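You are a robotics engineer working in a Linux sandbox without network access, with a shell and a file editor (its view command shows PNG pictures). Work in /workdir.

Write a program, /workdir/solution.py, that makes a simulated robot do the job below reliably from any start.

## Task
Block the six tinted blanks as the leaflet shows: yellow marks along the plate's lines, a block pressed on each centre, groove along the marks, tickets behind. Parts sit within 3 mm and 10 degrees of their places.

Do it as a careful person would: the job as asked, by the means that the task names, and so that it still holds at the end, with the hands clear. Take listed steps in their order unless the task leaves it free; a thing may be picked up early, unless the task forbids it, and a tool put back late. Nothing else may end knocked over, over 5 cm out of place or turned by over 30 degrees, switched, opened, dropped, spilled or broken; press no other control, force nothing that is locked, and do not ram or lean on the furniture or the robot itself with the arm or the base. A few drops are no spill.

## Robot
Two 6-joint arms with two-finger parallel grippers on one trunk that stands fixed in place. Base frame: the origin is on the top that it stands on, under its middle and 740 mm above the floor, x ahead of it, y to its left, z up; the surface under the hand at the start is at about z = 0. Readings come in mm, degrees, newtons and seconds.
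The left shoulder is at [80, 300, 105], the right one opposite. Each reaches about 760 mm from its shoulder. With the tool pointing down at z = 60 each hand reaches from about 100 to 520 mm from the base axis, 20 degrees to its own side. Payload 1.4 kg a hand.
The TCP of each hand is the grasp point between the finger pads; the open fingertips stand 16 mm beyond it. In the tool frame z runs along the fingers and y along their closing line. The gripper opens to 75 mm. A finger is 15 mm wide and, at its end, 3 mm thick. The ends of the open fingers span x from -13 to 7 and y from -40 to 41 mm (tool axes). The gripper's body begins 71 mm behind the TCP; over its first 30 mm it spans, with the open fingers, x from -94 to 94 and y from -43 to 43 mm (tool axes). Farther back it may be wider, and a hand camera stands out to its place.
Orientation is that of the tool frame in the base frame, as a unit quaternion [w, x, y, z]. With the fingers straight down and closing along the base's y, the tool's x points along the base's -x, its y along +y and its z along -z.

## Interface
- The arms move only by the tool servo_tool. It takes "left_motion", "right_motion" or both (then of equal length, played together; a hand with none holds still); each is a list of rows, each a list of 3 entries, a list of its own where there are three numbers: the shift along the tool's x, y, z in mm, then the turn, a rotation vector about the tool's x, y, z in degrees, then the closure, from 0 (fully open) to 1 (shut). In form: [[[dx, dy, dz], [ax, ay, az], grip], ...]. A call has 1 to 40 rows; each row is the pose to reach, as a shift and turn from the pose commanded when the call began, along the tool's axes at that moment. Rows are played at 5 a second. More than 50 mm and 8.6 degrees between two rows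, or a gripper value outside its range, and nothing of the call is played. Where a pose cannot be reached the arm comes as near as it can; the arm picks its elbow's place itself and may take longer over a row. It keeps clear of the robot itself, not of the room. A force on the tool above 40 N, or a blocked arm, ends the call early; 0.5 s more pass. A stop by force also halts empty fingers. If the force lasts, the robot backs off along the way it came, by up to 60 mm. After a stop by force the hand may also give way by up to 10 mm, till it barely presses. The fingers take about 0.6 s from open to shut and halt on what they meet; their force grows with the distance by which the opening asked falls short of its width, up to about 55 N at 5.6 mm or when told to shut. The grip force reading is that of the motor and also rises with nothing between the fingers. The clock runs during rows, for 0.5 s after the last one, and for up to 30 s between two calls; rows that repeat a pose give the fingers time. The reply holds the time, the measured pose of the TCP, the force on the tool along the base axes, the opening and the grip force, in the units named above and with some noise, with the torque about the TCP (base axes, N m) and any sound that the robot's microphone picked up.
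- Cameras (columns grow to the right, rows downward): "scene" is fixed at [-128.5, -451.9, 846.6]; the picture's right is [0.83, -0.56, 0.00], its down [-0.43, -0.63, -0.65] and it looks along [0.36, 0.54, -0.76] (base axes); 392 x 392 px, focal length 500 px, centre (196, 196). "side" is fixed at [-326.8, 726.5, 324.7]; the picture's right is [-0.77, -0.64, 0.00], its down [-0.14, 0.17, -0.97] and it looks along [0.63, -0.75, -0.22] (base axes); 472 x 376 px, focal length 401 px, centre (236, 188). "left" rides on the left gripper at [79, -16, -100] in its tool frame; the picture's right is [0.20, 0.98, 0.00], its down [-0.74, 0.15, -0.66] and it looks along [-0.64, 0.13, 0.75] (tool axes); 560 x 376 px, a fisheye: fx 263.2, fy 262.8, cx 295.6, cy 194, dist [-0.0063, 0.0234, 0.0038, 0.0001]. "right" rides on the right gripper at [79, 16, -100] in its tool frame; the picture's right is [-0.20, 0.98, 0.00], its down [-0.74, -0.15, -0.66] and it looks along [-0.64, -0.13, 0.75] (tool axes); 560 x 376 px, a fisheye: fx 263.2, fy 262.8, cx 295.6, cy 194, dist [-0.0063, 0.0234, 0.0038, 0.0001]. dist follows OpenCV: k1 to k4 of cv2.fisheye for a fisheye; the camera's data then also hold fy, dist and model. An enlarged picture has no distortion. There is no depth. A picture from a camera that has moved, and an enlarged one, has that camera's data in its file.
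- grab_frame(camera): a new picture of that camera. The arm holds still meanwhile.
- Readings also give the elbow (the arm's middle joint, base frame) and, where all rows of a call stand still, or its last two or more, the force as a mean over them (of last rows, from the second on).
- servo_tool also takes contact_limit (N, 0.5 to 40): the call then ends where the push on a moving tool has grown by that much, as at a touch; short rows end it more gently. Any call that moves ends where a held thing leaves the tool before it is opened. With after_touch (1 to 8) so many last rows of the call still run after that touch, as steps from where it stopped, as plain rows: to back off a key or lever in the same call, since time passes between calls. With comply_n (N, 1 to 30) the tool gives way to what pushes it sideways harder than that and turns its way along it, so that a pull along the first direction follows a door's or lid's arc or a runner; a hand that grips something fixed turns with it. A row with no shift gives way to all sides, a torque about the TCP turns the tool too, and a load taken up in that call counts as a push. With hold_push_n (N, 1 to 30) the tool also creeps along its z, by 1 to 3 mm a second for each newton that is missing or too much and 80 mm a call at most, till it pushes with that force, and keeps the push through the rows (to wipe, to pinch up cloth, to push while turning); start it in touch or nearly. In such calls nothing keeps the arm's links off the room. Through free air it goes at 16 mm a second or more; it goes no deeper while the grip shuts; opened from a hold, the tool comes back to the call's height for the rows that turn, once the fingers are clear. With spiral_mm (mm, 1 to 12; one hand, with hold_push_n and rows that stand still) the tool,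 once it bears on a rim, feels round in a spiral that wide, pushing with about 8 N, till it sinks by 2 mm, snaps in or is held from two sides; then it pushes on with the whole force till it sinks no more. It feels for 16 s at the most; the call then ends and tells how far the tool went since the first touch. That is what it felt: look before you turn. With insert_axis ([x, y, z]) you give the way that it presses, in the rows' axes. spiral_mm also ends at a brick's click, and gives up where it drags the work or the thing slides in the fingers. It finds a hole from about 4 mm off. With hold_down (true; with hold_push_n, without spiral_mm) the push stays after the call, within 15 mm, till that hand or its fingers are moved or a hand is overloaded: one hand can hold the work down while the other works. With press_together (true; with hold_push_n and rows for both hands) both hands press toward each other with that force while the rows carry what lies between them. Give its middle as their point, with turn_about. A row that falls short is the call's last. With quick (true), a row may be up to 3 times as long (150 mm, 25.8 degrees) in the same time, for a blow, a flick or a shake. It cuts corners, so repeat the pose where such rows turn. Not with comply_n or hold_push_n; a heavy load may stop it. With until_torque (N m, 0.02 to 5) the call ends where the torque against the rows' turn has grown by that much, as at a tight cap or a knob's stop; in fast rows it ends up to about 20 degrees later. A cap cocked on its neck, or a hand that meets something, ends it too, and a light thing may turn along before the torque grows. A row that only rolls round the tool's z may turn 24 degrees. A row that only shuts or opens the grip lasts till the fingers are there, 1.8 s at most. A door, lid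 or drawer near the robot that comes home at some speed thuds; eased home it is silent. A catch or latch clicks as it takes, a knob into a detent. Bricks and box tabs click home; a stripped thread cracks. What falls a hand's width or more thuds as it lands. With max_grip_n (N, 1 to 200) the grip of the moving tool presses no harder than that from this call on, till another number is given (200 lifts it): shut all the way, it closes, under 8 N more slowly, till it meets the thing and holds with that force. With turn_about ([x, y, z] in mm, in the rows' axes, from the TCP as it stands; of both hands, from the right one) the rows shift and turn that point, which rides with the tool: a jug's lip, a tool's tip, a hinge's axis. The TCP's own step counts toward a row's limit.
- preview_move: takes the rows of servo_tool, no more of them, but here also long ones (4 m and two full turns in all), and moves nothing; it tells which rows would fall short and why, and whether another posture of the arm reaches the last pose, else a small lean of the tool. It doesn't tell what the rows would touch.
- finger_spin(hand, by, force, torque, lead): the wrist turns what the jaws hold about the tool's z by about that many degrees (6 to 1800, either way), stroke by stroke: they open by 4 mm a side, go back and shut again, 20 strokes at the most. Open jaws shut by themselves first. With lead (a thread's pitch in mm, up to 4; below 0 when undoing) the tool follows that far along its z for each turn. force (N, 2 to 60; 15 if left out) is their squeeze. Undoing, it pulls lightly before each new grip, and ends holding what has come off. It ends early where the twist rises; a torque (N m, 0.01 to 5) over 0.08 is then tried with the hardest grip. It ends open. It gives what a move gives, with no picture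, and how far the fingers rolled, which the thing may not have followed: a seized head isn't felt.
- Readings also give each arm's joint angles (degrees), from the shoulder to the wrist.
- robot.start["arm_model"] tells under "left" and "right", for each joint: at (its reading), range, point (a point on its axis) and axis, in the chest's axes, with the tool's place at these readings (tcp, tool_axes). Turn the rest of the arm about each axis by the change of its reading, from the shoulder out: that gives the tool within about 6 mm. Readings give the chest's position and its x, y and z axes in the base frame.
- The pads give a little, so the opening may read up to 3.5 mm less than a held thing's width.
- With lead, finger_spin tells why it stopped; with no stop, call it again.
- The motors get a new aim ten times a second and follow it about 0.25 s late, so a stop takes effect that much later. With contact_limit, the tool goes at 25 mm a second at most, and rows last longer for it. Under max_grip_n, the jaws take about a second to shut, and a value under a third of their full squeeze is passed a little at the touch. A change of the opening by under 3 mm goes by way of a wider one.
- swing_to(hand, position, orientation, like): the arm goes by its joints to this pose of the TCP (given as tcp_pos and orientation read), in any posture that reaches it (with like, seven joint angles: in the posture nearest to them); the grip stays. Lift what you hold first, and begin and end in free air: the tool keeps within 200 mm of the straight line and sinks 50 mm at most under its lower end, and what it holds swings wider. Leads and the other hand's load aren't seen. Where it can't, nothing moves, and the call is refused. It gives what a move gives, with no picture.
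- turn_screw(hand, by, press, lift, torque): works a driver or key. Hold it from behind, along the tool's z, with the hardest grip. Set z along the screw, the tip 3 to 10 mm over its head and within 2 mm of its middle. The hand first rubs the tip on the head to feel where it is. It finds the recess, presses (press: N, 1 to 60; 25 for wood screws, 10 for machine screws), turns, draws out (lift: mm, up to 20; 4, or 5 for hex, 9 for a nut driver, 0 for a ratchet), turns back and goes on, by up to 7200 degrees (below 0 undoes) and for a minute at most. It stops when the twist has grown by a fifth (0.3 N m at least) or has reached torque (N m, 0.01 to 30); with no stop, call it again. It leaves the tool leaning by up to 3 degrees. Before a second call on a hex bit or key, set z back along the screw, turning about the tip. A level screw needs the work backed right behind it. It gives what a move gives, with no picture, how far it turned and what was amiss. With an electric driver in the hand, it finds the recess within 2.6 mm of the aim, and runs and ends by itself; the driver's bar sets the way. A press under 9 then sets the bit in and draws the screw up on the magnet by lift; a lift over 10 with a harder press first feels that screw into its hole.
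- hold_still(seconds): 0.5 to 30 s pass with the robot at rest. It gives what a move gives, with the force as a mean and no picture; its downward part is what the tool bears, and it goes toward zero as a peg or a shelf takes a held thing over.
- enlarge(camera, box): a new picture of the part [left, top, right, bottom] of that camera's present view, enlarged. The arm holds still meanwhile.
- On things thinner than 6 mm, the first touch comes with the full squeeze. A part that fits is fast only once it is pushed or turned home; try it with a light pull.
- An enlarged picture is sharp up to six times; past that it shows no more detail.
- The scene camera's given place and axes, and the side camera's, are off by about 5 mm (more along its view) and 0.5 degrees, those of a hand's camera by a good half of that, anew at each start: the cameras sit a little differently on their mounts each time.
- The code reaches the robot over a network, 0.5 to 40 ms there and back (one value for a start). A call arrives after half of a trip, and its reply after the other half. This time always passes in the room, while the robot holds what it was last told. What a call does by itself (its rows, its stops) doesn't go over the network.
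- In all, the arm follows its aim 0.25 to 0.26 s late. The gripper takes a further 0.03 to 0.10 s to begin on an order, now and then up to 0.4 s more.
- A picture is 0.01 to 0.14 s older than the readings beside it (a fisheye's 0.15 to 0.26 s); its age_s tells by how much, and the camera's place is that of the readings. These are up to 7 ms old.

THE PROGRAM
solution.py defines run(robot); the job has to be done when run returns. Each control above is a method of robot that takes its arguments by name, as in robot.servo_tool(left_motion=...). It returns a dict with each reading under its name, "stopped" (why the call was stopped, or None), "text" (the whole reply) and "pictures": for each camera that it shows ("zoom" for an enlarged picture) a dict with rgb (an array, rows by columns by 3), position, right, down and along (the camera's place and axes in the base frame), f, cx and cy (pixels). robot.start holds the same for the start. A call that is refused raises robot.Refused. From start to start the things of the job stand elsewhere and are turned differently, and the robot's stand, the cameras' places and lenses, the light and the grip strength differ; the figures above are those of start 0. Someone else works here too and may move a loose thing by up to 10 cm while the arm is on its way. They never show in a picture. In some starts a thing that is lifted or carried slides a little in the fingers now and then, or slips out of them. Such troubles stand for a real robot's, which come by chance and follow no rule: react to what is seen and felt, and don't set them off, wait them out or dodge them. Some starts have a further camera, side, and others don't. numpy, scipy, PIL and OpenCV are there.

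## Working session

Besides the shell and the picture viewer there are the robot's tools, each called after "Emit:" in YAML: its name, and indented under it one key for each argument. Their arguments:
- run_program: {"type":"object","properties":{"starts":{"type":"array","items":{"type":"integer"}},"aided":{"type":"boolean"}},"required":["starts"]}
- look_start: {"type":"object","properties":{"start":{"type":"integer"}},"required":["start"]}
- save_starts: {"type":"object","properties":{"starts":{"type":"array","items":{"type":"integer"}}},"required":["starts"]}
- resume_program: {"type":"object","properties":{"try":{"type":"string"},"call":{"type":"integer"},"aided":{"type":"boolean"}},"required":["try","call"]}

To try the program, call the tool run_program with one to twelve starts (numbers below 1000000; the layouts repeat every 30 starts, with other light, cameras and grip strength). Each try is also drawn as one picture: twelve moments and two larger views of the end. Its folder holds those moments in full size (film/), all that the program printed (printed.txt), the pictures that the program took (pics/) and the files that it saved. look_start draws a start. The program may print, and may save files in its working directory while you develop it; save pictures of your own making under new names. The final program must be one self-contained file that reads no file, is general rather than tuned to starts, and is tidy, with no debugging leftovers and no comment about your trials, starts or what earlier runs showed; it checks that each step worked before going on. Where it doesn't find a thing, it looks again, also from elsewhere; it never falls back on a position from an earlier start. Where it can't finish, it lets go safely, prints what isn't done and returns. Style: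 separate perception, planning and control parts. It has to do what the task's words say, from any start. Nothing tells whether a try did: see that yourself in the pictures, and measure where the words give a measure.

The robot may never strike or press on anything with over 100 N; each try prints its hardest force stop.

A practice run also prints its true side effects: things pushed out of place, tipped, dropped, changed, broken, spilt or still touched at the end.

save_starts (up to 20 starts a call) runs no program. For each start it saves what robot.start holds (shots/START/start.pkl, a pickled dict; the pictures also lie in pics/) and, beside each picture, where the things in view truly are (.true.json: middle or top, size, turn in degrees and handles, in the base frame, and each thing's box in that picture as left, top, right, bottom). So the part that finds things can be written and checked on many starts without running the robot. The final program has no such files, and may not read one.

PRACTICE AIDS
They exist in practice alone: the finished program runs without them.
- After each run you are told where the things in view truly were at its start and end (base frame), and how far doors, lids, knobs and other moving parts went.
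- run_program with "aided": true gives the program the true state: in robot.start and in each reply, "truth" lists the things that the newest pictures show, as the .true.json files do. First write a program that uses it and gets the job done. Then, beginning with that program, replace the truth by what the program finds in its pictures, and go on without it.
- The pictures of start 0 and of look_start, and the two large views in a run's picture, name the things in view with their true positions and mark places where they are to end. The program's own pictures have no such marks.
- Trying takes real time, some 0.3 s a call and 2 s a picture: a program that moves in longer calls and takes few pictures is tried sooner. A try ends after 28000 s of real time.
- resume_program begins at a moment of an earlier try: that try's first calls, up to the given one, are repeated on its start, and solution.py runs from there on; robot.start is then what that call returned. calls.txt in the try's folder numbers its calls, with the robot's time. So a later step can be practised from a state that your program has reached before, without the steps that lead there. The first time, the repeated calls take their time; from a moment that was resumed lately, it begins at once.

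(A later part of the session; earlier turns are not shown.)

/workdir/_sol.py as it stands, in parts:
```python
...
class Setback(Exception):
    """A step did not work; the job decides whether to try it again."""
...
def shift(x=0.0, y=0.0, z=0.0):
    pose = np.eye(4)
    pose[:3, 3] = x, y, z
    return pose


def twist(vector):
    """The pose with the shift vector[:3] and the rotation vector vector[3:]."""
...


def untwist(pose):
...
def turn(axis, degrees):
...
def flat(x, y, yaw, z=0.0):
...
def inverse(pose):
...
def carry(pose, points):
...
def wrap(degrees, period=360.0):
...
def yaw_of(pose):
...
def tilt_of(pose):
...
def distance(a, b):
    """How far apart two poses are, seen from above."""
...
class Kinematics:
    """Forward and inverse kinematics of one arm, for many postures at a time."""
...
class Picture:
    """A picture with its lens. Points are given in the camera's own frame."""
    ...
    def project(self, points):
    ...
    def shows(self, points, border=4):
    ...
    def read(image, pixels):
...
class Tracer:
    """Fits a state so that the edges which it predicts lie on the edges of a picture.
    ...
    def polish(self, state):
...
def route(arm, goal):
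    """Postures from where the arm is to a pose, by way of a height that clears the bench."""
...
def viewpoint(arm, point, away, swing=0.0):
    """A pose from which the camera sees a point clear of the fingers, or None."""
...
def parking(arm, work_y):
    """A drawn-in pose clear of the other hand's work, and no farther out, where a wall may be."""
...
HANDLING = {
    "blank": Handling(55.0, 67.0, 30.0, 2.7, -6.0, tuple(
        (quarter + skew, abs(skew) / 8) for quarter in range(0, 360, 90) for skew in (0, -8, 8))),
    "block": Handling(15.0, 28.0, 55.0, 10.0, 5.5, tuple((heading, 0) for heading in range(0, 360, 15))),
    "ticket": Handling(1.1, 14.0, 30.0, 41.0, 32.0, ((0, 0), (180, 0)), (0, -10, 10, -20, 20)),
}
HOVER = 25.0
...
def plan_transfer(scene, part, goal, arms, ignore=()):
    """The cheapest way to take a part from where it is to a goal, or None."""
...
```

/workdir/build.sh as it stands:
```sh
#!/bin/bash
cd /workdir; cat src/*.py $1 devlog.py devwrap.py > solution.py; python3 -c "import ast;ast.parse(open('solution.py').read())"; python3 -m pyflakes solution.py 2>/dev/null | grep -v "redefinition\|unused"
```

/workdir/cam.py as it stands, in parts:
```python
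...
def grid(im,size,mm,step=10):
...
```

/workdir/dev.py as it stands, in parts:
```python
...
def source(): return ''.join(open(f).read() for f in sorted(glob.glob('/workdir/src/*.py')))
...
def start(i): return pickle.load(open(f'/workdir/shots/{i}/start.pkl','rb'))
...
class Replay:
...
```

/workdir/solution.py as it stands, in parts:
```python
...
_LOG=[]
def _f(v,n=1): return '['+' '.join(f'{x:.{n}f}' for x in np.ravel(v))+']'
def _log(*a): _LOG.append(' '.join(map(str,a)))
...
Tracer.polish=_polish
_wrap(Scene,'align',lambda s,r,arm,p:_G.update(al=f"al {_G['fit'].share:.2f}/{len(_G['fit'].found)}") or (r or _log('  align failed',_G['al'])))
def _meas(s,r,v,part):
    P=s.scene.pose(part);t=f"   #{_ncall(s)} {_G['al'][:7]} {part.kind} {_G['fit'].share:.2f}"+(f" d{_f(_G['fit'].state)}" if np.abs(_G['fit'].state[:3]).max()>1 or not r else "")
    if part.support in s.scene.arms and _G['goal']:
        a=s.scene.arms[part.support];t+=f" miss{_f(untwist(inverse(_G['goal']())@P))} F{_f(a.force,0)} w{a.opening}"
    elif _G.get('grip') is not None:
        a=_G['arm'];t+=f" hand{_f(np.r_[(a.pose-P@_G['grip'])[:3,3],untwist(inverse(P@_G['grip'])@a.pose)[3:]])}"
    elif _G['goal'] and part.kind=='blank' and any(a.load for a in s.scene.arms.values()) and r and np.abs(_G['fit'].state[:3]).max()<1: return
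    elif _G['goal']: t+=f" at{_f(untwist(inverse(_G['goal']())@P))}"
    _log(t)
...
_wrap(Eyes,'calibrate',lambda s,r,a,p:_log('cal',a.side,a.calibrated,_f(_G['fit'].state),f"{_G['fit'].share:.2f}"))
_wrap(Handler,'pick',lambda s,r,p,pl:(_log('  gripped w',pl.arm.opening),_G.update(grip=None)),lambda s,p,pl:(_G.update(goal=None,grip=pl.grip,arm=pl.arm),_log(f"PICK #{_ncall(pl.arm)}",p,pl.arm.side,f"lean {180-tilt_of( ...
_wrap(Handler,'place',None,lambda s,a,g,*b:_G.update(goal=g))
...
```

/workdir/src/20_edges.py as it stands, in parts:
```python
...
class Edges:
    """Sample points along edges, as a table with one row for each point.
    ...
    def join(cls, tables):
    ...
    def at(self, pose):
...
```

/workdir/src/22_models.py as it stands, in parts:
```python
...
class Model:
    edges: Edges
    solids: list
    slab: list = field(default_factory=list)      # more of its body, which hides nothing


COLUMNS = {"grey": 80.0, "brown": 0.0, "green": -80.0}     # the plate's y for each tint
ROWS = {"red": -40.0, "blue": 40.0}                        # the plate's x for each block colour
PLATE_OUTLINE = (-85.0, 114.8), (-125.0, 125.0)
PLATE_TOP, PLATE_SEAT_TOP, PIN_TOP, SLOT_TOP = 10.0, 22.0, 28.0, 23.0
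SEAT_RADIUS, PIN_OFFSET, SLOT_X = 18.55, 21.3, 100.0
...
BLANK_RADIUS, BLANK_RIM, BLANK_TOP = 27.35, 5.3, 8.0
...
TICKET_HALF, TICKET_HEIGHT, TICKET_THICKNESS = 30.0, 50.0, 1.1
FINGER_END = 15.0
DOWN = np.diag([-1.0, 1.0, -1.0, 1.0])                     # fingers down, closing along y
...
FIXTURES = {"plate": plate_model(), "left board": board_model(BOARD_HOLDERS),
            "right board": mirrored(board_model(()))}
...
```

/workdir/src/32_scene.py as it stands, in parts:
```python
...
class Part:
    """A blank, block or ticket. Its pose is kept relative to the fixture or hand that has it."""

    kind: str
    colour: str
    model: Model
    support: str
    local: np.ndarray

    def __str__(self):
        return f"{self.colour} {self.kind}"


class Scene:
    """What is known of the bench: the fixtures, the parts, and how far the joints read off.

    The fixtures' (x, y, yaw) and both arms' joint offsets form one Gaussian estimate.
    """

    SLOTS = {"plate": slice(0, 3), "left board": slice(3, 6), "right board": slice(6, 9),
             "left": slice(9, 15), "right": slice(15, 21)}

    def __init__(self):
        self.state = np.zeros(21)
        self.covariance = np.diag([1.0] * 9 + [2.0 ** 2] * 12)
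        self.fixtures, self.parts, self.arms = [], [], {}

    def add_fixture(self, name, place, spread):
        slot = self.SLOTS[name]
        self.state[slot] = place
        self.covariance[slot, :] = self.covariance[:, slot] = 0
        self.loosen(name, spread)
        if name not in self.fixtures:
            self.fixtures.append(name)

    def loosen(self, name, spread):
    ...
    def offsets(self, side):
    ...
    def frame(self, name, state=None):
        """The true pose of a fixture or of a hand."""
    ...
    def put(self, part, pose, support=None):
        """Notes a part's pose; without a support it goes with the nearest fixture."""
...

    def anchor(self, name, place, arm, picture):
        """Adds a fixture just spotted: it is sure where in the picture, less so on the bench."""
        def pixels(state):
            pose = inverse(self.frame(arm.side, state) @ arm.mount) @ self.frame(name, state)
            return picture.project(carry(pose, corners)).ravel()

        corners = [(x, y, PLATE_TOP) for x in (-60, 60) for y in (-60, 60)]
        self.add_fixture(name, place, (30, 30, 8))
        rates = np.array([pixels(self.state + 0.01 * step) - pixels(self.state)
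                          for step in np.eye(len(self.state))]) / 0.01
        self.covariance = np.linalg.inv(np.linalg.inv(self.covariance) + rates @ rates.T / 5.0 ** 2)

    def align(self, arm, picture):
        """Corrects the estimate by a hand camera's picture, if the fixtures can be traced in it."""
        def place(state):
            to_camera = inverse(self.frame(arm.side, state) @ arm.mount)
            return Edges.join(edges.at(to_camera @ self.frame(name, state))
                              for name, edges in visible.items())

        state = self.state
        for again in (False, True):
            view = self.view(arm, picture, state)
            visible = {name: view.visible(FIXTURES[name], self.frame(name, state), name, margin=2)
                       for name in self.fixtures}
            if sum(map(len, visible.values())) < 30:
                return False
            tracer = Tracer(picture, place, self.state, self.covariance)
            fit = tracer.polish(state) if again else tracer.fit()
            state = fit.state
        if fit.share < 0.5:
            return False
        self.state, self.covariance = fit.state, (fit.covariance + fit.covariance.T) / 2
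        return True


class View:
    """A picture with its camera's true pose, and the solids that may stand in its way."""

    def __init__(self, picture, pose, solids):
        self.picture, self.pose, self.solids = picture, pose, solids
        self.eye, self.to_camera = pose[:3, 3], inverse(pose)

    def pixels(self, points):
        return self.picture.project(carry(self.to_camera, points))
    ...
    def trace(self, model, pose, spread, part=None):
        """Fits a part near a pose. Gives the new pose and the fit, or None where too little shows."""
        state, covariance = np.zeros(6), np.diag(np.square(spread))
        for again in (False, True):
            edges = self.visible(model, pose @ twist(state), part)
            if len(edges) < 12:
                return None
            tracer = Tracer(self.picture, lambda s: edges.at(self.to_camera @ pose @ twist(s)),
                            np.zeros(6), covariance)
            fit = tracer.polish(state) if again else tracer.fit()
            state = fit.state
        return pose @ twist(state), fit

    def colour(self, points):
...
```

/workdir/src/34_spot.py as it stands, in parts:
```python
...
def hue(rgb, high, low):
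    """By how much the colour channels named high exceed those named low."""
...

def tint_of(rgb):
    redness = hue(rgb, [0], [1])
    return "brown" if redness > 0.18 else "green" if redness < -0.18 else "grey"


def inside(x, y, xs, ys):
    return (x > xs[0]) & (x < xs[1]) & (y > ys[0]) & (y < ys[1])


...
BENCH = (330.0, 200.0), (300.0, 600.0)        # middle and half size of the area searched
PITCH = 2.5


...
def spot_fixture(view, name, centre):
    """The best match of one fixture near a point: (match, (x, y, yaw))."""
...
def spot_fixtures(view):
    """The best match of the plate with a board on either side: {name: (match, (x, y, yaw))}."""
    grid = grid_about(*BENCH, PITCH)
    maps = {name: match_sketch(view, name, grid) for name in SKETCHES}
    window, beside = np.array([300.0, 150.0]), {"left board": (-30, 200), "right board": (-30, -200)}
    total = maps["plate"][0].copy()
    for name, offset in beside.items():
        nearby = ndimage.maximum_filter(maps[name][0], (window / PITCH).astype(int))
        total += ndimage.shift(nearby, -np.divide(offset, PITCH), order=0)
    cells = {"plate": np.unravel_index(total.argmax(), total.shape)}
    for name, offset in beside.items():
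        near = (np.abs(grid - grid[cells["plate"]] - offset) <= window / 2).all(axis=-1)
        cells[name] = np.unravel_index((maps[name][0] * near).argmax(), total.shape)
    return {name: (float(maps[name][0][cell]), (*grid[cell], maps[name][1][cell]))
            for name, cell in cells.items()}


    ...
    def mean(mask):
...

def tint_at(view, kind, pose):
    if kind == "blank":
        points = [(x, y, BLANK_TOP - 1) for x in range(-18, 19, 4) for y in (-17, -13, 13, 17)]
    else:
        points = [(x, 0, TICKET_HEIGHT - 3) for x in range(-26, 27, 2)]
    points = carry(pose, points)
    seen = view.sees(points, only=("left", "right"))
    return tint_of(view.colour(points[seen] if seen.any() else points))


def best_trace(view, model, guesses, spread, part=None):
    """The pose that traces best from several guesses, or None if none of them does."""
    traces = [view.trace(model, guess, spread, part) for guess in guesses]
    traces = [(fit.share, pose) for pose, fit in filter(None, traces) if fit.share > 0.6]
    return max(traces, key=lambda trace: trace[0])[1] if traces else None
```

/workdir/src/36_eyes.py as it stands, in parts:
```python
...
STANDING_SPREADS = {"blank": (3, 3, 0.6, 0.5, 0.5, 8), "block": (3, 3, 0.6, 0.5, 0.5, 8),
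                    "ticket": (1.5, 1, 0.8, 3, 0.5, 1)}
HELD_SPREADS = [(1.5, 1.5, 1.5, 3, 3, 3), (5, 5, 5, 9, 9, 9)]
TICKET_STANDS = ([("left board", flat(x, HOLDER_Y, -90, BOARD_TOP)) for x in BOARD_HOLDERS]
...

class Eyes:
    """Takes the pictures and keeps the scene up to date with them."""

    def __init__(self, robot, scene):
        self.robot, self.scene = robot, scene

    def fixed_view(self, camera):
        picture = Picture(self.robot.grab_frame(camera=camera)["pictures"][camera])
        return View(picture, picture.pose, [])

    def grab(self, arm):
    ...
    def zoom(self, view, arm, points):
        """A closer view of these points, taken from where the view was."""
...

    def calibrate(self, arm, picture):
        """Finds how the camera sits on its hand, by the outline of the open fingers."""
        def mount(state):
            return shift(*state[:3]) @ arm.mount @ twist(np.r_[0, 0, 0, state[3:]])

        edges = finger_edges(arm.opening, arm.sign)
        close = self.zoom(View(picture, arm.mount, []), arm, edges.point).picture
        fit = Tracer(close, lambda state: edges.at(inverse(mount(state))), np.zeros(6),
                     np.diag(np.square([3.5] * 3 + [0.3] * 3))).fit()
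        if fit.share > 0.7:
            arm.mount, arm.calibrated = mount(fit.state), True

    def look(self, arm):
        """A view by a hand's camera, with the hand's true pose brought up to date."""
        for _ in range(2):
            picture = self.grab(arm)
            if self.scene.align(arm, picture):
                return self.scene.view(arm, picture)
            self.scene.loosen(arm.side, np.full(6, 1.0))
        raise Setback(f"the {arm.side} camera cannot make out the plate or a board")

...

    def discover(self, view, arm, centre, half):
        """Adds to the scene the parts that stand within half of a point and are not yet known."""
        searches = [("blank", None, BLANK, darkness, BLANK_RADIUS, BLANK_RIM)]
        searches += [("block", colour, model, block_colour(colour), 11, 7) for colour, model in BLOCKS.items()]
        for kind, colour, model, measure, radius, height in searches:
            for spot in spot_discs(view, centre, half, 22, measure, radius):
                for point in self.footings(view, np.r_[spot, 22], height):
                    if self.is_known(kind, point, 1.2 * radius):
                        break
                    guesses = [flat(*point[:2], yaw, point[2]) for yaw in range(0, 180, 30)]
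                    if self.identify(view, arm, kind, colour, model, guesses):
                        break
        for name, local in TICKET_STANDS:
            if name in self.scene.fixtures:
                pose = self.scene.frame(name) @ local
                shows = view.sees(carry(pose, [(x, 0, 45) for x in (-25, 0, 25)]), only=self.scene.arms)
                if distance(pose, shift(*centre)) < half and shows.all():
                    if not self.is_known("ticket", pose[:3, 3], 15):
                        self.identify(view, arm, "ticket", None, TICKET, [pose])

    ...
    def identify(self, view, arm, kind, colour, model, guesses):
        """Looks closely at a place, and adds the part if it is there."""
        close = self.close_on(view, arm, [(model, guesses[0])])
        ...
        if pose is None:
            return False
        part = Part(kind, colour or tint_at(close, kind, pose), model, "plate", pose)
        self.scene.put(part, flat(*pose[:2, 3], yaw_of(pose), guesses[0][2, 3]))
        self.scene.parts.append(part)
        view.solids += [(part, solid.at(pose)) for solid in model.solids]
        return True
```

```bash
cd /workdir && sed -i 's/^FINGER_END = 15.0/FINGER_END = 16.0/' src/22_models.py && cat > src/50_control.py <<'E'


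# ======================================================================================
# Control
# ======================================================================================

def reported_pose(reply, side):
    pose = shift(*reply[f"{side}_tcp_pos"])
    pose[:3, :3] = Rotation.from_quat(np.roll(reply[f"{side}_orientation"], -1)).as_matrix()
    return pose


class Arm:
    """One arm. Poses are true ones: the scene's joint offsets turn them into readings.

    The joints are springs with friction, so each is aimed a little past where it is to stop.
    By how much is learnt on the way, as a sag plus the friction against the motion.
    """

    FRICTION = (0.23, 0.7, 0.55, 0.62, 0.42, 0.4)                  # degrees, to begin with
    STIFFNESS = np.array([1.4, 1.4, 1.4, 0.25, 0.18, 0.18])        # N m per degree
    FULL_OPENING = 75.0

    def __init__(self, robot, side, scene):
        self.robot, self.side, self.scene = robot, side, scene
        self.sign = 1 if side == "left" else -1
        self.kinematics = Kinematics(robot.start, side)
        self.mount = (inverse(reported_pose(robot.start, side))
                      @ Picture(robot.start["pictures"][side]).pose)
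        self.calibrated, self.closure = False, 0.0
        self.sag, self.friction = np.zeros(6), np.array(self.FRICTION)
        self.note(robot.start)
        self.aimed = self.joints
        scene.arms[side] = self

    @property
    def pose(self):
        return self.scene.frame(self.side)

    @property
    def load(self):
        return next((part for part in self.scene.parts if part.support == self.side), None)

    def note(self, reply):
        """Takes in a reply's readings."""
        angles = np.array(reply[f"{self.side}_joint angles"])[Kinematics.JOINTS]
        self.joints = self.kinematics.solve(reported_pose(reply, self.side), seed=angles)[0][0]
        self.opening = reply[f"{self.side}_grip_width"]
        self.force = np.array(reply.get(f"{self.side}_mean force", reply[f"{self.side}_contact_force"]))

    def solve(self, poses):
        return self.kinematics.solve(poses, self.scene.offsets(self.side))

    def rates(self, joints, point):
        return self.kinematics.rates(joints + self.scene.offsets(self.side), point)

    def aim(self, aims, **options):
        """Plays one row for each aim of the joints."""
        for first in range(0, len(aims), 22):
            batch, before = np.array(aims[first:first + 22]), self.joints
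            to_tool = inverse(self.kinematics.forward(self.aimed))
            steps = [untwist(to_tool @ pose) for pose in self.kinematics.forward(batch)]
            rows = [[step[:3].tolist(), step[3:].tolist(), self.closure] for step in steps]
            try:
                reply = self.robot.servo_tool(**{f"{self.side}_motion": rows}, **options)
            except self.robot.Refused as refusal:
                raise Setback(f"a move of the {self.side} arm was refused: {refusal}") from None
            self.note(reply)
            moved = np.abs(self.joints - before).max()
            self.scene.loosen(self.side, np.full(6, min(0.15, moved) + min(0.7, 0.015 * moved)))
            self.aimed = self.joints if reply["stopped"] else batch[-1]
            if reply["stopped"]:
                raise Setback(f"the {self.side} arm stopped: {reply['stopped']}")

    def follow(self, postures, pace=1.0, free=True):
        """Moves the joints through the postures. A move in free air teaches how they lag."""
        forward = self.kinematics.forward
        aims, here, run = [], self.joints, np.zeros(6)
        for posture in postures:
            change = (posture - here) * (np.abs(posture - here) > 0.12)
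            run = np.where(run * change < 0, change, run + change)
            step = untwist(inverse(forward(here)) @ forward(posture))
            turned = max(np.linalg.norm(step[3:]), np.abs(posture - here).max())
            count = 1 + int(max(np.linalg.norm(step[:3]) / 32, turned / 6) / pace)
            aims += list(np.linspace(here, posture, count + 1)[1:] + self.sag + np.sign(run) * self.friction)
            here = posture
        self.aim(aims + [aims[-1]])
        if free:
            short = np.clip(here - self.joints, -1.5, 1.5) * (np.abs(run) > 1.2)
            self.sag += 0.3 * short
            self.friction = np.clip(self.friction + 0.08 * short * np.sign(run), 0.1, 1.5)

    def move(self, pose, **manner):
        """Goes straight to a pose nearby."""
        here = self.pose
        step = untwist(inverse(here) @ pose)
        shares = np.linspace(0, 1, 2 + int(np.linalg.norm(step[:3]) / 25))[1:]
        self.follow(self.solve([here @ twist(share * step) for share in shares])[0], **manner)

    def travel(self, pose):
        """Goes up, across over everything on the bench, and down to a pose."""
        self.follow(route(self, pose))

    def trim(self, pose, point):
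        """The turns of shoulder and wrist that take a point of the hand where it is at a pose.

        They also bring the hand's heading there. Base and elbow stay: their steps are coarse.
        """
        used, turns = [Kinematics.SHOULDER, *Kinematics.WRIST], np.zeros(6)
        for _ in range(3):
            here = self.kinematics.forward(self.joints + turns + self.scene.offsets(self.side))
            spin = Rotation.from_matrix(pose[:3, :3] @ here[:3, :3].T).as_rotvec()
            error = np.r_[carry(pose, point) - carry(here, point), spin[2]]
            rates = self.rates(self.joints + turns, carry(here, point))[np.ix_(used, [0, 1, 2, 5])]
            turns[used] += np.degrees(np.linalg.solve(rates.T, error))
        return turns

    def misaim(self, pose, point):
        """By about how many mm each wrist joint keeps a point of the hand from a pose."""
        return self.trim(pose, point) * (0, 0, 0, 4.3, 3.0, 0.6)

    def nudge(self, pose, point, within):
        """Taps the wrist joints until the shoulder alone can take a point of the hand to a pose.

        A joint jumps when it breaks free, so it gets short taps that grow until it moves.
        """
        rest, extra, last = self.joints + self.sag, np.zeros(6), np.zeros(6)
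        for _ in range(8):
            turns = np.clip(self.trim(pose, point), -0.55, 0.55) * (np.abs(self.misaim(pose, point)) > within)
            if not turns.any():
                return
            extra *= turns * last > 0
            before, last = self.joints, turns
            rest[Kinematics.WRIST] = (before + self.sag)[Kinematics.WRIST]
            self.aim([rest, rest + 2 * turns + np.sign(turns) * (self.friction + 0.15 + extra), rest + turns])
            extra += 0.2 * (np.abs(self.joints - before) < 0.4 * np.abs(turns))

    def swing(self, pose, point):
        """Raises or lowers a point of the hand to its height at a pose, by the shoulder alone."""
        turns = self.trim(pose, point) * np.eye(6)[Kinematics.SHOULDER]
        self.follow([self.joints + turns], pace=0.12, free=False)

    def push(self, force, point, seconds=0.4):
        """Winds up the joints so that a point of the hand presses straight down. Zero eases off."""
        torques = -force * self.rates(self.joints, carry(self.pose, point))[:, 2] / 1000
        aims = np.linspace(self.aimed, self.joints + self.sag + torques / self.STIFFNESS, 5)[1:]
        self.aim([*aims] + [aims[-1]] * round(5 * seconds))

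    def set_opening(self, opening):
        """The fingers take this opening during the next move."""
        self.closure = float(np.clip(1 - opening / self.FULL_OPENING, 0, 1))

    def grip(self, opening, **options):
        self.set_opening(opening)
        self.aim([self.joints + self.sag] * 3, **options)
E
cat > src/60_handle.py <<'E'


class Handler:
    """Picks up and sets down parts, steering each step by the hand's camera.

    A goal is a function that gives a part's pose to be, as the estimate now has it.
    """

    PRESS = 24.0             # newtons on a block

    def __init__(self, scene, eyes):
        self.scene, self.eyes = scene, eyes

    def pick(self, part, plan):
        arm, how = plan.arm, HANDLING[part.kind]
        point = carry(inverse(plan.grip), (0, 0, how.contact))

        def grasp(height=0.0):
            return shift(z=height) @ self.scene.pose(part) @ plan.grip

        arm.set_opening(how.opening)
        arm.travel(grasp(HOVER))
        self.eyes.follow(arm, part)
        if distance(arm.pose, grasp()) > 2.5:
            arm.move(grasp(HOVER - 4), pace=0.5)
        arm.move(grasp(1), pace=0.4, free=False)
        for _ in range(4):
            self.eyes.follow(arm, part)
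            miss = carry(arm.pose, point) - carry(grasp(), point)
            if np.linalg.norm(miss[:2]) < 1.8 and abs(miss[2]) < 1.8:
                break
            arm.nudge(grasp(), point, 0.7)
            if abs(miss[2]) > 1.2:
                arm.swing(grasp(), point)
        if np.linalg.norm(miss) > 5:
            raise Setback(f"the fingers do not get round the {part}")
        arm.grip(0, max_grip_n=how.squeeze)
        if not self.holds(arm, part):
            raise Setback(f"the fingers missed the {part}")
        self.scene.put(part, self.scene.pose(part), arm.side)
        part.local = between_pads(part.local, part.kind, how.contact)
        arm.move(shift(z=HOVER) @ arm.pose, pace=0.4)
        self.eyes.follow(arm, part)

    @staticmethod
    def holds(arm, part):
        return -4.5 < arm.opening - HANDLING[part.kind].width < 1.5

    @staticmethod
    def hand_for(arm, pose, lead=(0, 0, 0)):
        """The hand's pose with its load at a pose, and where in the hand the load's lead lies."""
        return pose @ inverse(arm.load.local), carry(arm.load.local, lead)

    def height(self, part, pose, lead=(0, 0, 0)):
        return (carry(self.scene.pose(part), lead) - carry(pose, lead))[2]

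    def place(self, arm, goal, base=None):
        """Sets the held part at its goal. A block has a base, the blank that it goes on."""
        part = arm.load
        arm.travel(self.hand_for(arm, shift(z=HOVER + 5) @ goal())[0])
        self.eyes.follow(arm, part, base)
        if base:
            self.stick(arm, goal, base)
        else:
            self.insert(arm, goal)
        self.release(arm, goal())
        self.eyes.follow(arm, part, base)

    def steer(self, arm, goal, lead, within, base=None):
        """Brings the held part's lead over a goal, so that the shoulder alone can lower it there."""
        part, hover = arm.load, 9.0
        for attempt in range(8):
            target = self.hand_for(arm, goal(), lead)
            if attempt == 0 or np.abs(arm.misaim(*target)).max() > 5:
                postures, room = arm.solve(target[0])
                if room[0] < 0.5:
                    raise Setback(f"the {part} cannot reach its place as it is held")
                lever = arm.rates(postures[0], carry(goal(), lead))[Kinematics.SHOULDER, 2]
                postures[0, Kinematics.SHOULDER] += np.degrees(hover / lever)
                arm.follow(postures, pace=0.4)
            else:
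                if self.height(part, goal(), lead) < 4:
                    arm.swing(shift(z=hover) @ target[0], target[1])
                arm.nudge(*target, 0.7 * within)
            self.eyes.follow(arm, part, base)
            if np.abs(arm.misaim(*self.hand_for(arm, goal(), lead))).max() < within * (1 + attempt / 6):
                return
        raise Setback(f"the {part} could not be steered over its place")

    def stick(self, arm, goal, base):
        """Presses a block onto its blank. The pad takes at the first touch, so it aims well."""
        part = arm.load
        self.steer(arm, goal, (0, 0, 0), 0.55, base)
        arm.swing(*self.hand_for(arm, shift(z=-3) @ goal()))
        force = self.PRESS
        for _ in range(3):
            arm.push(force, part.local[:3, 3], seconds=2)
            if arm.force[2] > self.PRESS - 4:
                arm.push(0, part.local[:3, 3])
                return
            force += min(6, self.PRESS - arm.force[2])
        arm.push(0, part.local[:3, 3])
        raise Setback(f"the {part} met nothing to be pressed on")

    def insert(self, arm, goal):
        """Lowers a blank between its pins, or a ticket into its slot with one corner first."""
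        part = arm.load
        if part.kind == "blank":
            lead, tilt, depth, within = np.zeros(3), 0.0, PIN_TOP - PLATE_SEAT_TOP - 2, 0.7
        else:
            near = np.sign(part.local[0, 0])
            lead, tilt, depth, within = near * TICKET_HALF * X, near * 2.0, SLOT_TOP - PLATE_TOP, 0.35
        for aside in [(0, 0), (0, 0), (0, 0.6), (0, -0.6), (0.7, 0), (-0.7, 0)]:
            entry = shift(*aside, depth) @ shift(*lead) @ turn(Y, tilt) @ shift(*-lead)
            self.steer(arm, lambda: goal() @ entry, lead, within)
            arm.swing(*self.hand_for(arm, shift(z=-6.5) @ goal() @ entry, lead))
            self.eyes.follow(arm, part)
            if self.height(part, goal() @ entry, lead) < -1.5 and self.sink(arm, goal):
                return
            arm.move(self.hand_for(arm, shift(z=14) @ goal() @ entry)[0], pace=0.3, free=False)
            self.eyes.follow(arm, part)
        raise Setback(f"the {part} does not go into its place")

    def sink(self, arm, goal):
        """Lets a part that has entered its place go all the way down. Tells whether it did."""
        for beyond in (1, 3, 6):
            if self.height(arm.load, goal()) < 1.5:
                return True
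            arm.move(self.hand_for(arm, shift(z=-beyond) @ goal())[0], pace=0.15, free=False)
            self.eyes.follow(arm, arm.load)
        return self.height(arm.load, goal()) < 1.5

    def release(self, arm, level):
        """Opens the fingers and rises. The part is noted as standing as high as the level."""
        part = arm.load
        pose = self.scene.pose(part)
        self.scene.put(part, flat(*pose[:2, 3], yaw_of(pose), level[2, 3]))
        arm.grip(HANDLING[part.kind].opening)
        arm.move(shift(z=HOVER) @ arm.pose, pace=0.5)
E
python3 - <<'E'
s=open('/workdir/src/36_eyes.py').read()
old=s[s.index("    def look(self, arm):"):s.index("    def discover(")]
new='''    def find_fixture(self, arm, name, centre):
        """Adds a fixture to the scene, if it can be made out near a point."""
        picture = self.grab(arm)
        if not arm.calibrated:
            self.calibrate(arm, picture)
        match, place = spot_fixture(self.scene.view(arm, picture), name, centre)
        return match > 0.2 and self.scene.anchor(name, place, arm, picture)

    def look(self, arm):
        """A view by a hand's camera, with the hand's true pose brought up to date."""
        for _ in range(2):
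            picture = self.grab(arm)
            if self.scene.align(arm, picture):
                return self.scene.view(arm, picture)
            self.scene.loosen(arm.side, np.full(6, 1.0))
        raise Setback(f"the {arm.side} camera cannot make out the plate or a board")

    def close_on(self, view, arm, things):
        """A close view of some (model, pose) pairs."""
        return self.zoom(view, arm, np.concatenate([carry(pose, model.edges.point) for model, pose in things]))

    def follow(self, arm, *parts):
        """Looks, and measures anew these parts, held or standing. Each has to be near its place."""
        parts, view = [part for part in parts if part], self.look(arm)
        close = self.close_on(view, arm, [(part.model, self.scene.pose(part)) for part in parts])
        for part in parts:
            if not self.measure(close, part):
                raise Astray(part)

    def measure(self, view, part):
        """Traces a known part anew. Tells whether it shows about where it was."""
        before = self.scene.pose(part)
        held = part.support in self.scene.arms
        if held and part.kind == "ticket":
            before = self.scene.frame(part.support) @ between_pads(part.local, "ticket", TICKET_HEIGHT - 9)
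        spread = np.array((HELD_SPREADS if held else STANDING_SPREADS)[part.kind])
        for widened in (spread, 3 * spread) if held else (spread,):
            pose = best_trace(view, part.model, [before], widened, part)
            if pose is not None:
                standing = flat(*pose[:2, 3], yaw_of(pose), before[2, 3])
                self.scene.put(part, pose if held else standing, part.support)
                return True
        return False

'''
s=s.replace(old,new)
s=s.replace('''HELD_SPREADS = [(1.5, 1.5, 1.5, 3, 3, 3), (5, 5, 5, 9, 9, 9)]''','''HELD_SPREADS = {"blank": (1.5, 1.5, 1.5, 3, 3, 3), "block": (1.5, 1.5, 1.5, 3, 3, 3),
                "ticket": (1.8, 0.5, 1.5, 0.8, 3, 0.8)}''')
s=s.replace('''

class Eyes:''','''

class Astray(Setback):
    """A part does not show where it should be."""

    def __init__(self, part):
        super().__init__(f"the {part} is not where it was")
        self.part = part


def between_pads(local, kind, contact):
    """A part's pose in the hand, once the pads have centred it and squared its sides."""
    if kind == "ticket":
        spin = Rotation.align_vectors([Y * np.sign(local[1, 1])], [local[:3, 1]])[0]
    else:
        spin = Rotation.align_vectors([local[:3, 2] * (1, 0, 1)], [local[:3, 2]])[0]
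    squared = twist(np.r_[carry(local, contact * Z) * (1, 0, 1), 0, 0, 0])
    squared[:3, :3] = spin.as_matrix() @ local[:3, :3]
    return squared @ shift(z=-contact)


class Eyes:''')
s=s.replace('''        part = Part(kind, colour or tint_at(close, kind, pose), model, "plate", pose)
''','''        part = Part(kind, colour, model, "plate", pose)
        if kind != "block":
            part.redness = redness_at(close, kind, pose)
''').replace('''        self.scene.parts.append(part)
''','''        self.scene.add_part(part)
''')
open('/workdir/src/36_eyes.py','w').write(s)

s=open('/workdir/src/34_spot.py').read()
a=s.index('def tint_of');b=s.index('def inside');s=s[:a]+s[b:]
s=s.replace('def tint_at(','def redness_at(').replace("return tint_of(view.colour(points[seen] if seen.any() else points))","return float(hue(view.colour(points[seen] if seen.any() else points), [0], [1]))")
s=s.replace('''    traces = [(fit.share, pose) for pose, fit in filter(None, traces) if fit.share > 0.6]
    return max(traces, key=lambda trace: trace[0])[1] if traces else None''','''    pose, share = max(traces, key=lambda trace: trace[1])
    return pose if share > 0.55 else None''')
open('/workdir/src/34_spot.py','w').write(s)

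s=open('/workdir/src/32_scene.py').read()
s=s.replace('''    local: np.ndarray

    def __str__''','''    local: np.ndarray
    redness: float = 0.0

    def __str__''')
s=s.replace('''    def add_fixture(self, name, place, spread):
        slot = self.SLOTS[name]
        self.state[slot] = place
        self.covariance[slot, :] = self.covariance[:, slot] = 0
        self.loosen(name, spread)
        if name not in self.fixtures:
            self.fixtures.append(name)
''','''    def all_of(self, kind):
        return [part for part in self.parts if part.kind == kind]

    def missing(self):
        return [kind for kind, count in self.STOCK.items() if len(self.all_of(kind)) < count]

    def add_part(self, part):
        """Adds a part and names its tint: by rank, once all of its kind are known."""
        self.parts.append(part)
        if part.kind != "block":
            tints = ["green", "grey", "brown"]
            part.colour = tints[np.searchsorted([-0.18, 0.18], part.redness)]
            ranked = sorted(self.all_of(part.kind), key=lambda other: other.redness)
            if len(ranked) == self.STOCK[part.kind]:
                for rank, other in enumerate(ranked):
                    other.colour = tints[3 * rank // len(ranked)]
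''')
s=s.replace('''             "left": slice(9, 15), "right": slice(15, 21)}
''','''             "left": slice(9, 15), "right": slice(15, 21)}
    STOCK = {"blank": 6, "block": 6, "ticket": 3}
''')
old=s[s.index("    def anchor("):s.index("class View")]
new='''    def anchor(self, name, place, arm, picture):
        """Enters a fixture just spotted, if it can be traced there.

        Where it lies in the picture is surer than where it lies on the bench.
        """
        def pixels(state):
            pose = inverse(self.frame(arm.side, state) @ arm.mount) @ self.frame(name, state)
            return picture.project(carry(pose, corners)).ravel()

        before = self.state.copy(), self.covariance.copy(), self.fixtures
        slot, corners = self.SLOTS[name], [(x, y, PLATE_TOP) for x in (-60, 60) for y in (-60, 60)]
        self.fixtures = [other for other in self.fixtures if other != name] + [name]
        self.state[slot] = place
        self.covariance[slot, :] = self.covariance[:, slot] = 0
        self.loosen(name, (30, 30, 8))
        rates = np.array([pixels(self.state + 0.01 * step) - pixels(self.state)
                          for step in np.eye(len(self.state))]) / 0.01
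        self.covariance = np.linalg.inv(np.linalg.inv(self.covariance) + rates @ rates.T / 5.0 ** 2)
        if self.align(arm, picture, name):
            return True
        self.state, self.covariance, self.fixtures = before
        return False

    def align(self, arm, picture, wanted=None):
        """Corrects the estimate by a hand camera's picture, if the fixtures can be traced in it."""
        def place(state):
            to_camera = inverse(self.frame(arm.side, state) @ arm.mount)
            return Edges.join(edges.at(to_camera @ self.frame(name, state))
                              for name, edges in visible.items())

        state = self.state
        for again in (False, True):
            view = self.view(arm, picture, state)
            visible = {name: view.visible(FIXTURES[name], self.frame(name, state), name, margin=2)
                       for name in self.fixtures}
            owners = np.repeat(self.fixtures, [len(edges) for edges in visible.values()])
            if (owners == wanted).sum() < 60 if wanted else len(owners) < 30:
                return not wanted
            tracer = Tracer(picture, place, self.state, self.covariance)
            fit = tracer.polish(state) if again else tracer.fit()
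            state = fit.state
        if fit.share < 0.5 or wanted and fit.found[owners == wanted].mean() < 0.5:
            return False
        self.state, self.covariance = fit.state, (fit.covariance + fit.covariance.T) / 2
        return True


'''
s=s.replace(old,new)
s=s.replace('''        """Fits a part near a pose. Gives the new pose and the fit, or None where too little shows."""''','''        """Fits a part near a pose. Gives the new pose, and the share of its edges that show.

        Edges of each colour are counted apart, and the least share is the one given.
        """''')
s=s.replace('''            if len(edges) < 12:
                return None''','''            if len(edges) < 12:
                return pose, 0.0''')
s=s.replace('''        return pose @ twist(state), fit
''','''        groups = [fit.found[edges.channel == channel] for channel in np.unique(edges.channel)]
        return pose @ twist(state), min(found.mean() for found in groups if len(found) >= 6)
''')
open('/workdir/src/32_scene.py','w').write(s)
E
cat > src/70_job.py <<'E'


# ======================================================================================
# The job
# ======================================================================================

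@dataclass(eq=False)
class Place:
    """Where a part is to end, in the plate's frame. A block's place lies on a blank's."""

    name: str
    kind: str
    colour: str
    local: np.ndarray
    base: object = None
    tries: int = 0


def leaflet_steps():
    """The places, in the leaflet's order: blanks, red blocks, blue blocks, tickets."""
    blanks, blocks = [], []
    for (colour, x), row in zip(ROWS.items(), ("front", "back")):
        seats = [Place(f"the {row} {tint} blank", "blank", tint, flat(x, y, 90, PLATE_SEAT_TOP))
                 for tint, y in COLUMNS.items()]
        blanks += seats
        blocks.append([Place(f"the block on {seat.name}", "block", colour, shift(z=BLANK_TOP) @ seat.local, seat)
                       for seat in seats])
    tickets = [Place(f"the {tint} ticket", "ticket", tint, flat(SLOT_X, y, -90, PLATE_TOP))
               for tint, y in COLUMNS.items()]
    return [blanks, *blocks, tickets]


class Job:
    TRIES = 4                # for each place
    AROUND = [(0, 0), (90, 0), (-80, 0), (0, 120), (0, -120)]

    def __init__(self, robot):
        self.scene = Scene()
        self.left, self.right = self.arms = [Arm(robot, side, self.scene) for side in ("left", "right")]
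        self.eyes = Eyes(robot, self.scene)
        self.handler = Handler(self.scene, self.eyes)
        self.steps = leaflet_steps()
        self.active, self.reaches = None, {}

    # ---- looking round

    def engage(self, arm):
        """Parks the other arm before this one goes to work."""
        if arm is not self.active:
            other = self.right if arm is self.left else self.left
            other.travel(parking(other, self.reaches[arm]))
            self.active = arm

    def overlook(self, point, away=300, swing=0):
        """Brings a hand's camera over a point and gives its arm, or None if neither gets there."""
        for arm in self.arms if point[1] > -100 else self.arms[::-1]:
            pose = viewpoint(arm, np.r_[point[:2], PLATE_TOP], away, swing)
            if pose is not None:
                self.engage(arm)
                arm.set_opening(arm.FULL_OPENING)
                arm.travel(pose)
                return arm
        return None

    def find_fixtures(self):
        """Spots the plate and the boards from afar, then makes sure of each from close by."""
        rough = {name: flat(*place) for name, place in spot_fixtures(self.eyes.fixed_view("scene")).items()}
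        self.reaches = {self.left: rough["right board"][1, 3] - 80, self.right: rough["plate"][1, 3] + 80}
        for name in ("plate", "right board", "left board"):
            middles = [carry(rough[name], FIXTURES[name].middle)[:2]]
            if name != "plate":
                middles.append(carry(self.scene.frame("plate"), (*BESIDE[name], 0))[:2])
            for offset, middle in itertools.product(self.AROUND, middles):
                arm = self.overlook(middle + offset, away=330)
                if arm and self.eyes.find_fixture(arm, name, middle + offset):
                    break
            else:
                raise Setback(f"the {name} cannot be found")
            if name != "plate":
                self.eyes.discover(self.eyes.look(arm), arm, self.middle(name), 170)

    def middle(self, name):
        return carry(self.scene.frame(name), FIXTURES[name].middle)[:2]

    def take_stock(self, *hints):
        """Looks from one place after another until every part is known."""
        centres = [*hints] + [self.middle(name) for name in ("left board", "right board", "plate")]
        views = [(centre + offset, swing) for group in (centres[:len(hints)], centres[len(hints):])
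                 for offset, swing in zip(self.AROUND, (0, 0, 0, 30, -30)) for centre in group]
        for point, swing in views:
            if not self.scene.missing():
                return
            arm = self.overlook(point, 260, swing)
            if arm:
                self.eyes.discover(self.eyes.look(arm), arm, point, 170)

    # ---- what is where

    def occupants(self, place):
        """The parts that stand on a place, well or badly."""
        pose, room = self.scene.frame("plate") @ place.local, 2 * BLANK_RADIUS if place.kind == "blank" else 30
        return [part for part in self.scene.all_of(place.kind)
                if part.support not in self.scene.arms and distance(self.scene.pose(part), pose) < room]

    def holder(self, place):
        """The part that fills a place as the leaflet asks, or None."""
        for part in self.occupants(place):
            if part.colour == place.colour and (not place.base or self.holder(place.base)):
                miss = inverse(self.goal(place)) @ self.scene.pose(part)
                period = 360 if part.kind == "ticket" else 180
                if np.linalg.norm(miss[:3, 3]) < 2.7 and abs(wrap(yaw_of(miss), period)) < 8:
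                    return part
        return None

    def goal(self, place):
        if place.base:
            return self.scene.pose(self.occupants(place.base)[0]) @ shift(z=BLANK_TOP)
        return self.scene.frame("plate") @ place.local

    def is_stuck(self, part):
        """Whether a block and a blank, one of them this part, are glued together."""
        partner = {"blank": "block", "block": "blank"}.get(part.kind)
        return any(distance(self.scene.pose(part), self.scene.pose(other)) < BLANK_RADIUS
                   for other in self.scene.all_of(partner))

    def undone(self):
        return [place for step in self.steps for place in step if not self.holder(place)]

    # ---- doing it

    def next_move(self, step):
        """The part, place and plan to go on with in a step, or None."""
        def plan(part, place):
            if part.colour != place.colour or any(other is not part for other in self.occupants(place)):
                return None
            return plan_transfer(self.scene, part, self.goal(place), self.arms,
                                 self.occupants(place.base) if place.base else [])

        holders = [self.holder(place) for place in step]
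        places = [place for place, holder in zip(step, holders) if not holder and place.tries < self.TRIES
                  and (not place.base or self.holder(place.base))]
        parts = [part for part in self.scene.all_of(step[0].kind) if part not in holders and not self.is_stuck(part)]
        plans = [[plan(part, place) for place in places] for part in parts]
        costs = np.array([[plan.cost ** 2 if plan else 1e6 for plan in row] for row in plans])
        moves = [(parts[i], places[j], plans[i][j])
                 for i, j in zip(*linear_sum_assignment(costs.reshape(len(parts), len(places)))) if plans[i][j]]
        return min(moves, key=lambda move: move[2].cost + 5 * (move[2].arm is not self.active), default=None)

    def transfer(self, part, place, plan):
        place.tries += 1
        self.engage(plan.arm)
        self.handler.pick(part, plan)
        self.handler.place(plan.arm, lambda: self.goal(place) @ plan.flip, place.base and self.holder(place.base))

    def work(self):
        self.find_fixtures()
        self.take_stock()
        for step in self.steps:
            while move := self.next_move(step):
                self.transfer(*move)
        for arm in self.arms:
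            arm.travel(parking(arm, -1000 * arm.sign))


def run(robot):
    job = Job(robot)
    job.work()
    for place in job.undone():
        print(f"Not done: {place.name}")
E
python3 - <<'E'
s=open('/workdir/src/20_edges.py').read()
s=s.replace('''which hides nothing
''','''which hides nothing

    @property
    def middle(self):
        return self.slab[0].wire.mean(axis=0)
''')
open('/workdir/src/20_edges.py','w').write(s)
s=open('/workdir/src/34_spot.py').read()
s=s.replace('''PITCH = 2.5
''','''BESIDE = {"left board": (-30, 200), "right board": (-30, -200)}      # about where, from the plate
PITCH = 2.5
''').replace('''    window, beside = np.array([300.0, 150.0]), {"left board": (-30, 200), "right board": (-30, -200)}
''','''    window = np.array([300.0, 150.0])
''').replace('in beside.items()','in BESIDE.items()').replace('''{name: (match, (x, y, yaw))}''','''{name: (x, y, yaw)}''').replace('''    return {name: (float(maps[name][0][cell]), (*grid[cell], maps[name][1][cell]))
            for name, cell in cells.items()}''','''    return {name: (*grid[cell], maps[name][1][cell]) for name, cell in cells.items()}''')
open('/workdir/src/34_spot.py','w').write(s)
E
cat > devlog.py <<'E'


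# ---- development log
_LOG=[]
def _f(v,n=1): return '['+' '.join(f'{x:.{n}f}' for x in np.ravel(v))+']'
def _log(*a): _LOG.append(' '.join(map(str,a)))
def _wrap(cls,name,after=None,before=None):
    f=getattr(cls,name)
    def g(self,*a,**k):
        if before: before(self,*a,**k)
        try: r=f(self,*a,**k)
        except Setback as e:
            if not getattr(e,'seen',0): _log(f'!! setback #{_ncall()}',e); e.seen=1
            raise
        if after: after(self,r,*a,**k)
        return r
    setattr(cls,name,g)
_G={'goal':None,'fit':None,'al':'','grip':None}
def _ncall():
    r=_G['robot']; return len(r.calls) if 'calls' in r.__dict__ else r.i
_wrap(Eyes,'__init__',lambda s,r,robot,sc:_G.update(robot=robot))
_wrap(Tracer,'polish',lambda s,r,*a:_G.update(fit=r))
_wrap(View,'trace',lambda s,r,*a:_G.update(share=r[1],best=max(_G.get('best',0),r[1])))
_wrap(Scene,'align',lambda s,r,arm,p,*a:_G.update(al=f"al {_G['fit'].share:.2f}") or (r or _log(f'  #{_ncall()} align failed',_G['al'])))
_wrap(Scene,'anchor',lambda s,r,n,pl,*a:_log('anchor',f'#{_ncall()}',n,r,_G['al'],_f(pl,0),_f(s.state[s.SLOTS[n]])))
def _meas(s,r,v,part):
    P=s.scene.pose(part);t=f"   #{_ncall()} {_G['al']} {part.kind} {_G['share']:.2f}"+(f" d{_f(_G['fit'].state)}" if np.abs(_G['fit'].state[:3]).max()>1.5 or not r else "")
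    try:
        if part.support in s.scene.arms and _G['goal']:
            a=s.scene.arms[part.support];t+=f" miss{_f(untwist(inverse(_G['goal']())@P))} F{_f(a.force,0)}"
        elif part.support in s.scene.arms: t+=f" w{s.scene.arms[part.support].opening} held{_f(carry(part.local,(0,0,HANDLING[part.kind].contact)))}"
        elif _G['grip'] is not None:
            a=_G['arm'];t+=f" hand{_f(np.r_[(a.pose-P@_G['grip'])[:3,3],untwist(inverse(P@_G['grip'])@a.pose)[3:]])}"
        elif part is not _G.get('part') and _G['goal']:
            if r and np.abs(_G['fit'].state[:3]).max()<1.5 and _G['share']>.7: return
        elif _G['goal']: t+=f" AT{_f(untwist(inverse(_G['goal']())@P)[[0,1,5]])}"
    except Exception as e: t+=repr(e)
    _log(t)
_wrap(Eyes,'measure',_meas)
_wrap(Eyes,'identify',lambda s,r,v,a,k,c,m,g:_log('  id',f'#{_ncall()}',k,_f(g[0][:3,3],0),f"{s.scene.parts[-1].colour} {s.scene.parts[-1].redness:.2f}" if r else 'NO',f"{_G['best']:.2f}"),lambda *a:_G.update(best=0))
_wrap(Eyes,'calibrate',lambda s,r,a,p:_log('cal',a.side,a.calibrated,_f(_G['fit'].state),f"{_G['fit'].share:.2f}"))
_wrap(Handler,'pick',lambda s,r,p,pl:_G.update(grip=None),lambda s,p,pl:(_G.update(goal=None,grip=pl.grip,arm=pl.arm,part=p),_log(f"PICK #{_ncall()}",p,pl.arm.side,f"lean {180-tilt_of(pl.grip):.0f} cost {pl.cost:.1f}",_f(s.scene.pose(p)[:3,3],0),'sag',_f(pl.arm.sag),'fr',_f(pl.arm.friction))))
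_wrap(Handler,'place',lambda s,r,*a:_G.update(goal=None),lambda s,a,g,*b:_G.update(goal=g,grip=None))
_wrap(Arm,'aim')
_wrap(Eyes,'follow')
_wrap(Arm,'push',lambda s,r,f,*a,**k:f and _log(f'  #{_ncall()} push',round(f),_f(s.force)))
def _nb(s,p,pt,w): _G['nb']=(_ncall(),s.misaim(p,pt))
_wrap(Arm,'nudge',lambda s,r,p,pt,w:_log(f"    nudge {_ncall()-_G['nb'][0]}x",_f(_G['nb'][1][3:]),'->',_f(s.misaim(p,pt)[3:])),_nb)
E
./build.sh
```

```text
(no output)
```

Emit:
run_program:
  starts: [2]

```text
start 2: the program ran to its end; ended at 0 s after 1 calls; force stops 0; side effects: none; picture: runs/017_start2/film.png
truly, at the start (base frame, mm): tinted blank middle [259.0, 359.0, 24.0], turned -48.0 degrees; edging block middle [234.0, 434.0, 16.0], turned -83.0 degrees; tinted blank middle [359.0, -35.0, 24.0], turned -143.0 degrees; edging block middle [170.0, -102.0, 16.0], turned -93.0 degrees; job ticket middle [436.0, 448.0, 33.0], turned -83.0 degrees; tinted blank middle [189.0, -26.0, 24.0], turned -13.0 degrees; edging block middle [279.0, 440.0, 16.0], turned -83.0 degrees; tinted blank middle [343.0, 371.0, 24.0], turned -108.0 degrees; edging block middle [215.0, -104.0, 16.0], turned -93.0 degrees; job ticket middle [471.0, 453.0, 33.0], turned -83.0 degrees; tinted blank middle [428.0, 382.0, 24.0], turned -23.0 degrees; edging block middle [324.0, 446.0, 16.0], turned -83.0 degrees; tinted blank middle [274.0, -31.0, 24.0], turned -73.0 degrees; edging block middle [260.0, -107.0, 16.0], turned -93.0 degrees; job ticket middle [367.0, 439.0, 33.0], turned -83.0 degrees; left frame hinge middle [366.0, -316.0, 42.0], turned to 0.0 degrees (shut 0.0, open 80.0)
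truly, at the end (base frame, mm): tinted blank middle [259.0, 359.0, 24.0], turned -48.0 degrees; edging block middle [234.0, 434.0, 16.0], turned -83.0 degrees; tinted blank middle [359.0, -35.0, 24.0], turned -143.0 degrees; edging block middle [170.0, -102.0, 16.0], turned -93.0 degrees; job ticket middle [436.0, 448.0, 33.0], turned -83.0 degrees; tinted blank middle [189.0, -26.0, 24.0], turned -13.0 degrees; edging block middle [279.0, 440.0, 16.0], turned -83.0 degrees; tinted blank middle [343.0, 371.0, 24.0], turned -108.0 degrees; edging block middle [215.0, -104.0, 16.0], turned -93.0 degrees; job ticket middle [471.0, 453.0, 33.0], turned -83.0 degrees; tinted blank middle [428.0, 382.0, 24.0], turned -23.0 degrees; edging block middle [324.0, 446.0, 16.0], turned -83.0 degrees; tinted blank middle [274.0, -31.0, 24.0], turned -73.0 degrees; edging block middle [260.0, -107.0, 16.0], turned -93.0 degrees; job ticket middle [367.0, 439.0, 33.0], turned -83.0 degrees; left frame hinge middle [366.0, -316.0, 42.0], turned to 0.0 degrees (shut 0.0, open 80.0)
truly, parts that move: left frame hinge turns from 0 (shut) to 80 (open) degrees: 0 at the start, 0 to 0 on the way, 0 at the end
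Traceback (most recent call last):
  File "solution.py", line 1816, in run
    try: _run(rec)
         ~~~~^^^^^
  File "solution.py", line 1746, in run
    job.work()
    ~~~~~~~~^^
  File "solution.py", line 1735, in work
    self.find_fixtures()
    ~~~~~~~~~~~~~~~~~~^^
  File "solution.py", line 1649, in find_fixtures
    middles = [carry(rough[name], FIXTURES[name].middle)[:2]]
                                  ^^^^^^^^^^^^^^^^^^^^^
AttributeError: 'Model' object has no attribute 'middle'
```

```bash
cd /workdir; grep -v "^  id" runs/017_start2/log.txt | cut -c1-150 | awk '/^PICK/{n++} n<3 || (n>6&&n<9) || n>11'; grep "AT\[" runs/017_start2/log.txt | sed 's/.*AT//' | tr '\n' ' '
```

```text
(no output)
```

```bash
cd /workdir && python3 - <<'E'
s=open('/workdir/src/22_models.py').read()
assert 'which hides nothing\n' in s
s=s.replace('''which hides nothing
''','''which hides nothing

    @property
    def middle(self):
        return self.slab[0].wire.mean(axis=0)
''')
open('/workdir/src/22_models.py','w').write(s)
E
./build.sh; cat > smoke.py <<'E'
# replays a recorded run against the current source + log, until the calls diverge
import sys,types,traceback
from dev import Replay,End,source
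m=types.ModuleType('cur');sys.modules['cur']=m;exec(compile(source()+open('devlog.py').read(),'solution.py','exec'),m.__dict__)
R=Replay(sys.argv[1])
try: m.run(R)
except End as e: print('diverged',e)
except Exception: print(traceback.format_exc()[-900:])
open('v/log.txt','w').write('\n'.join(m._LOG)+'\n')
print('\n'.join(m._LOG[-int(sys.argv[2]) if len(sys.argv)>2 else -8:]))
E
python3 smoke.py 014_ 12; python3 -m pyflakes --version; python3 -m pylint --version
```

```text
diverged (7, 'grab_frame')
cal left True [-4.0 -3.7 1.1 0.1 -0.0 0.1] 0.99
anchor #5 plate True al 0.82 [340 180 3] [353.7 192.3 2.6]
anchor #7 right board True al 0.79 [273 -22 0] [280.1 -26.1 -2.6]
python3.13: No module named pyflakes
python3.13: No module named pylint
```

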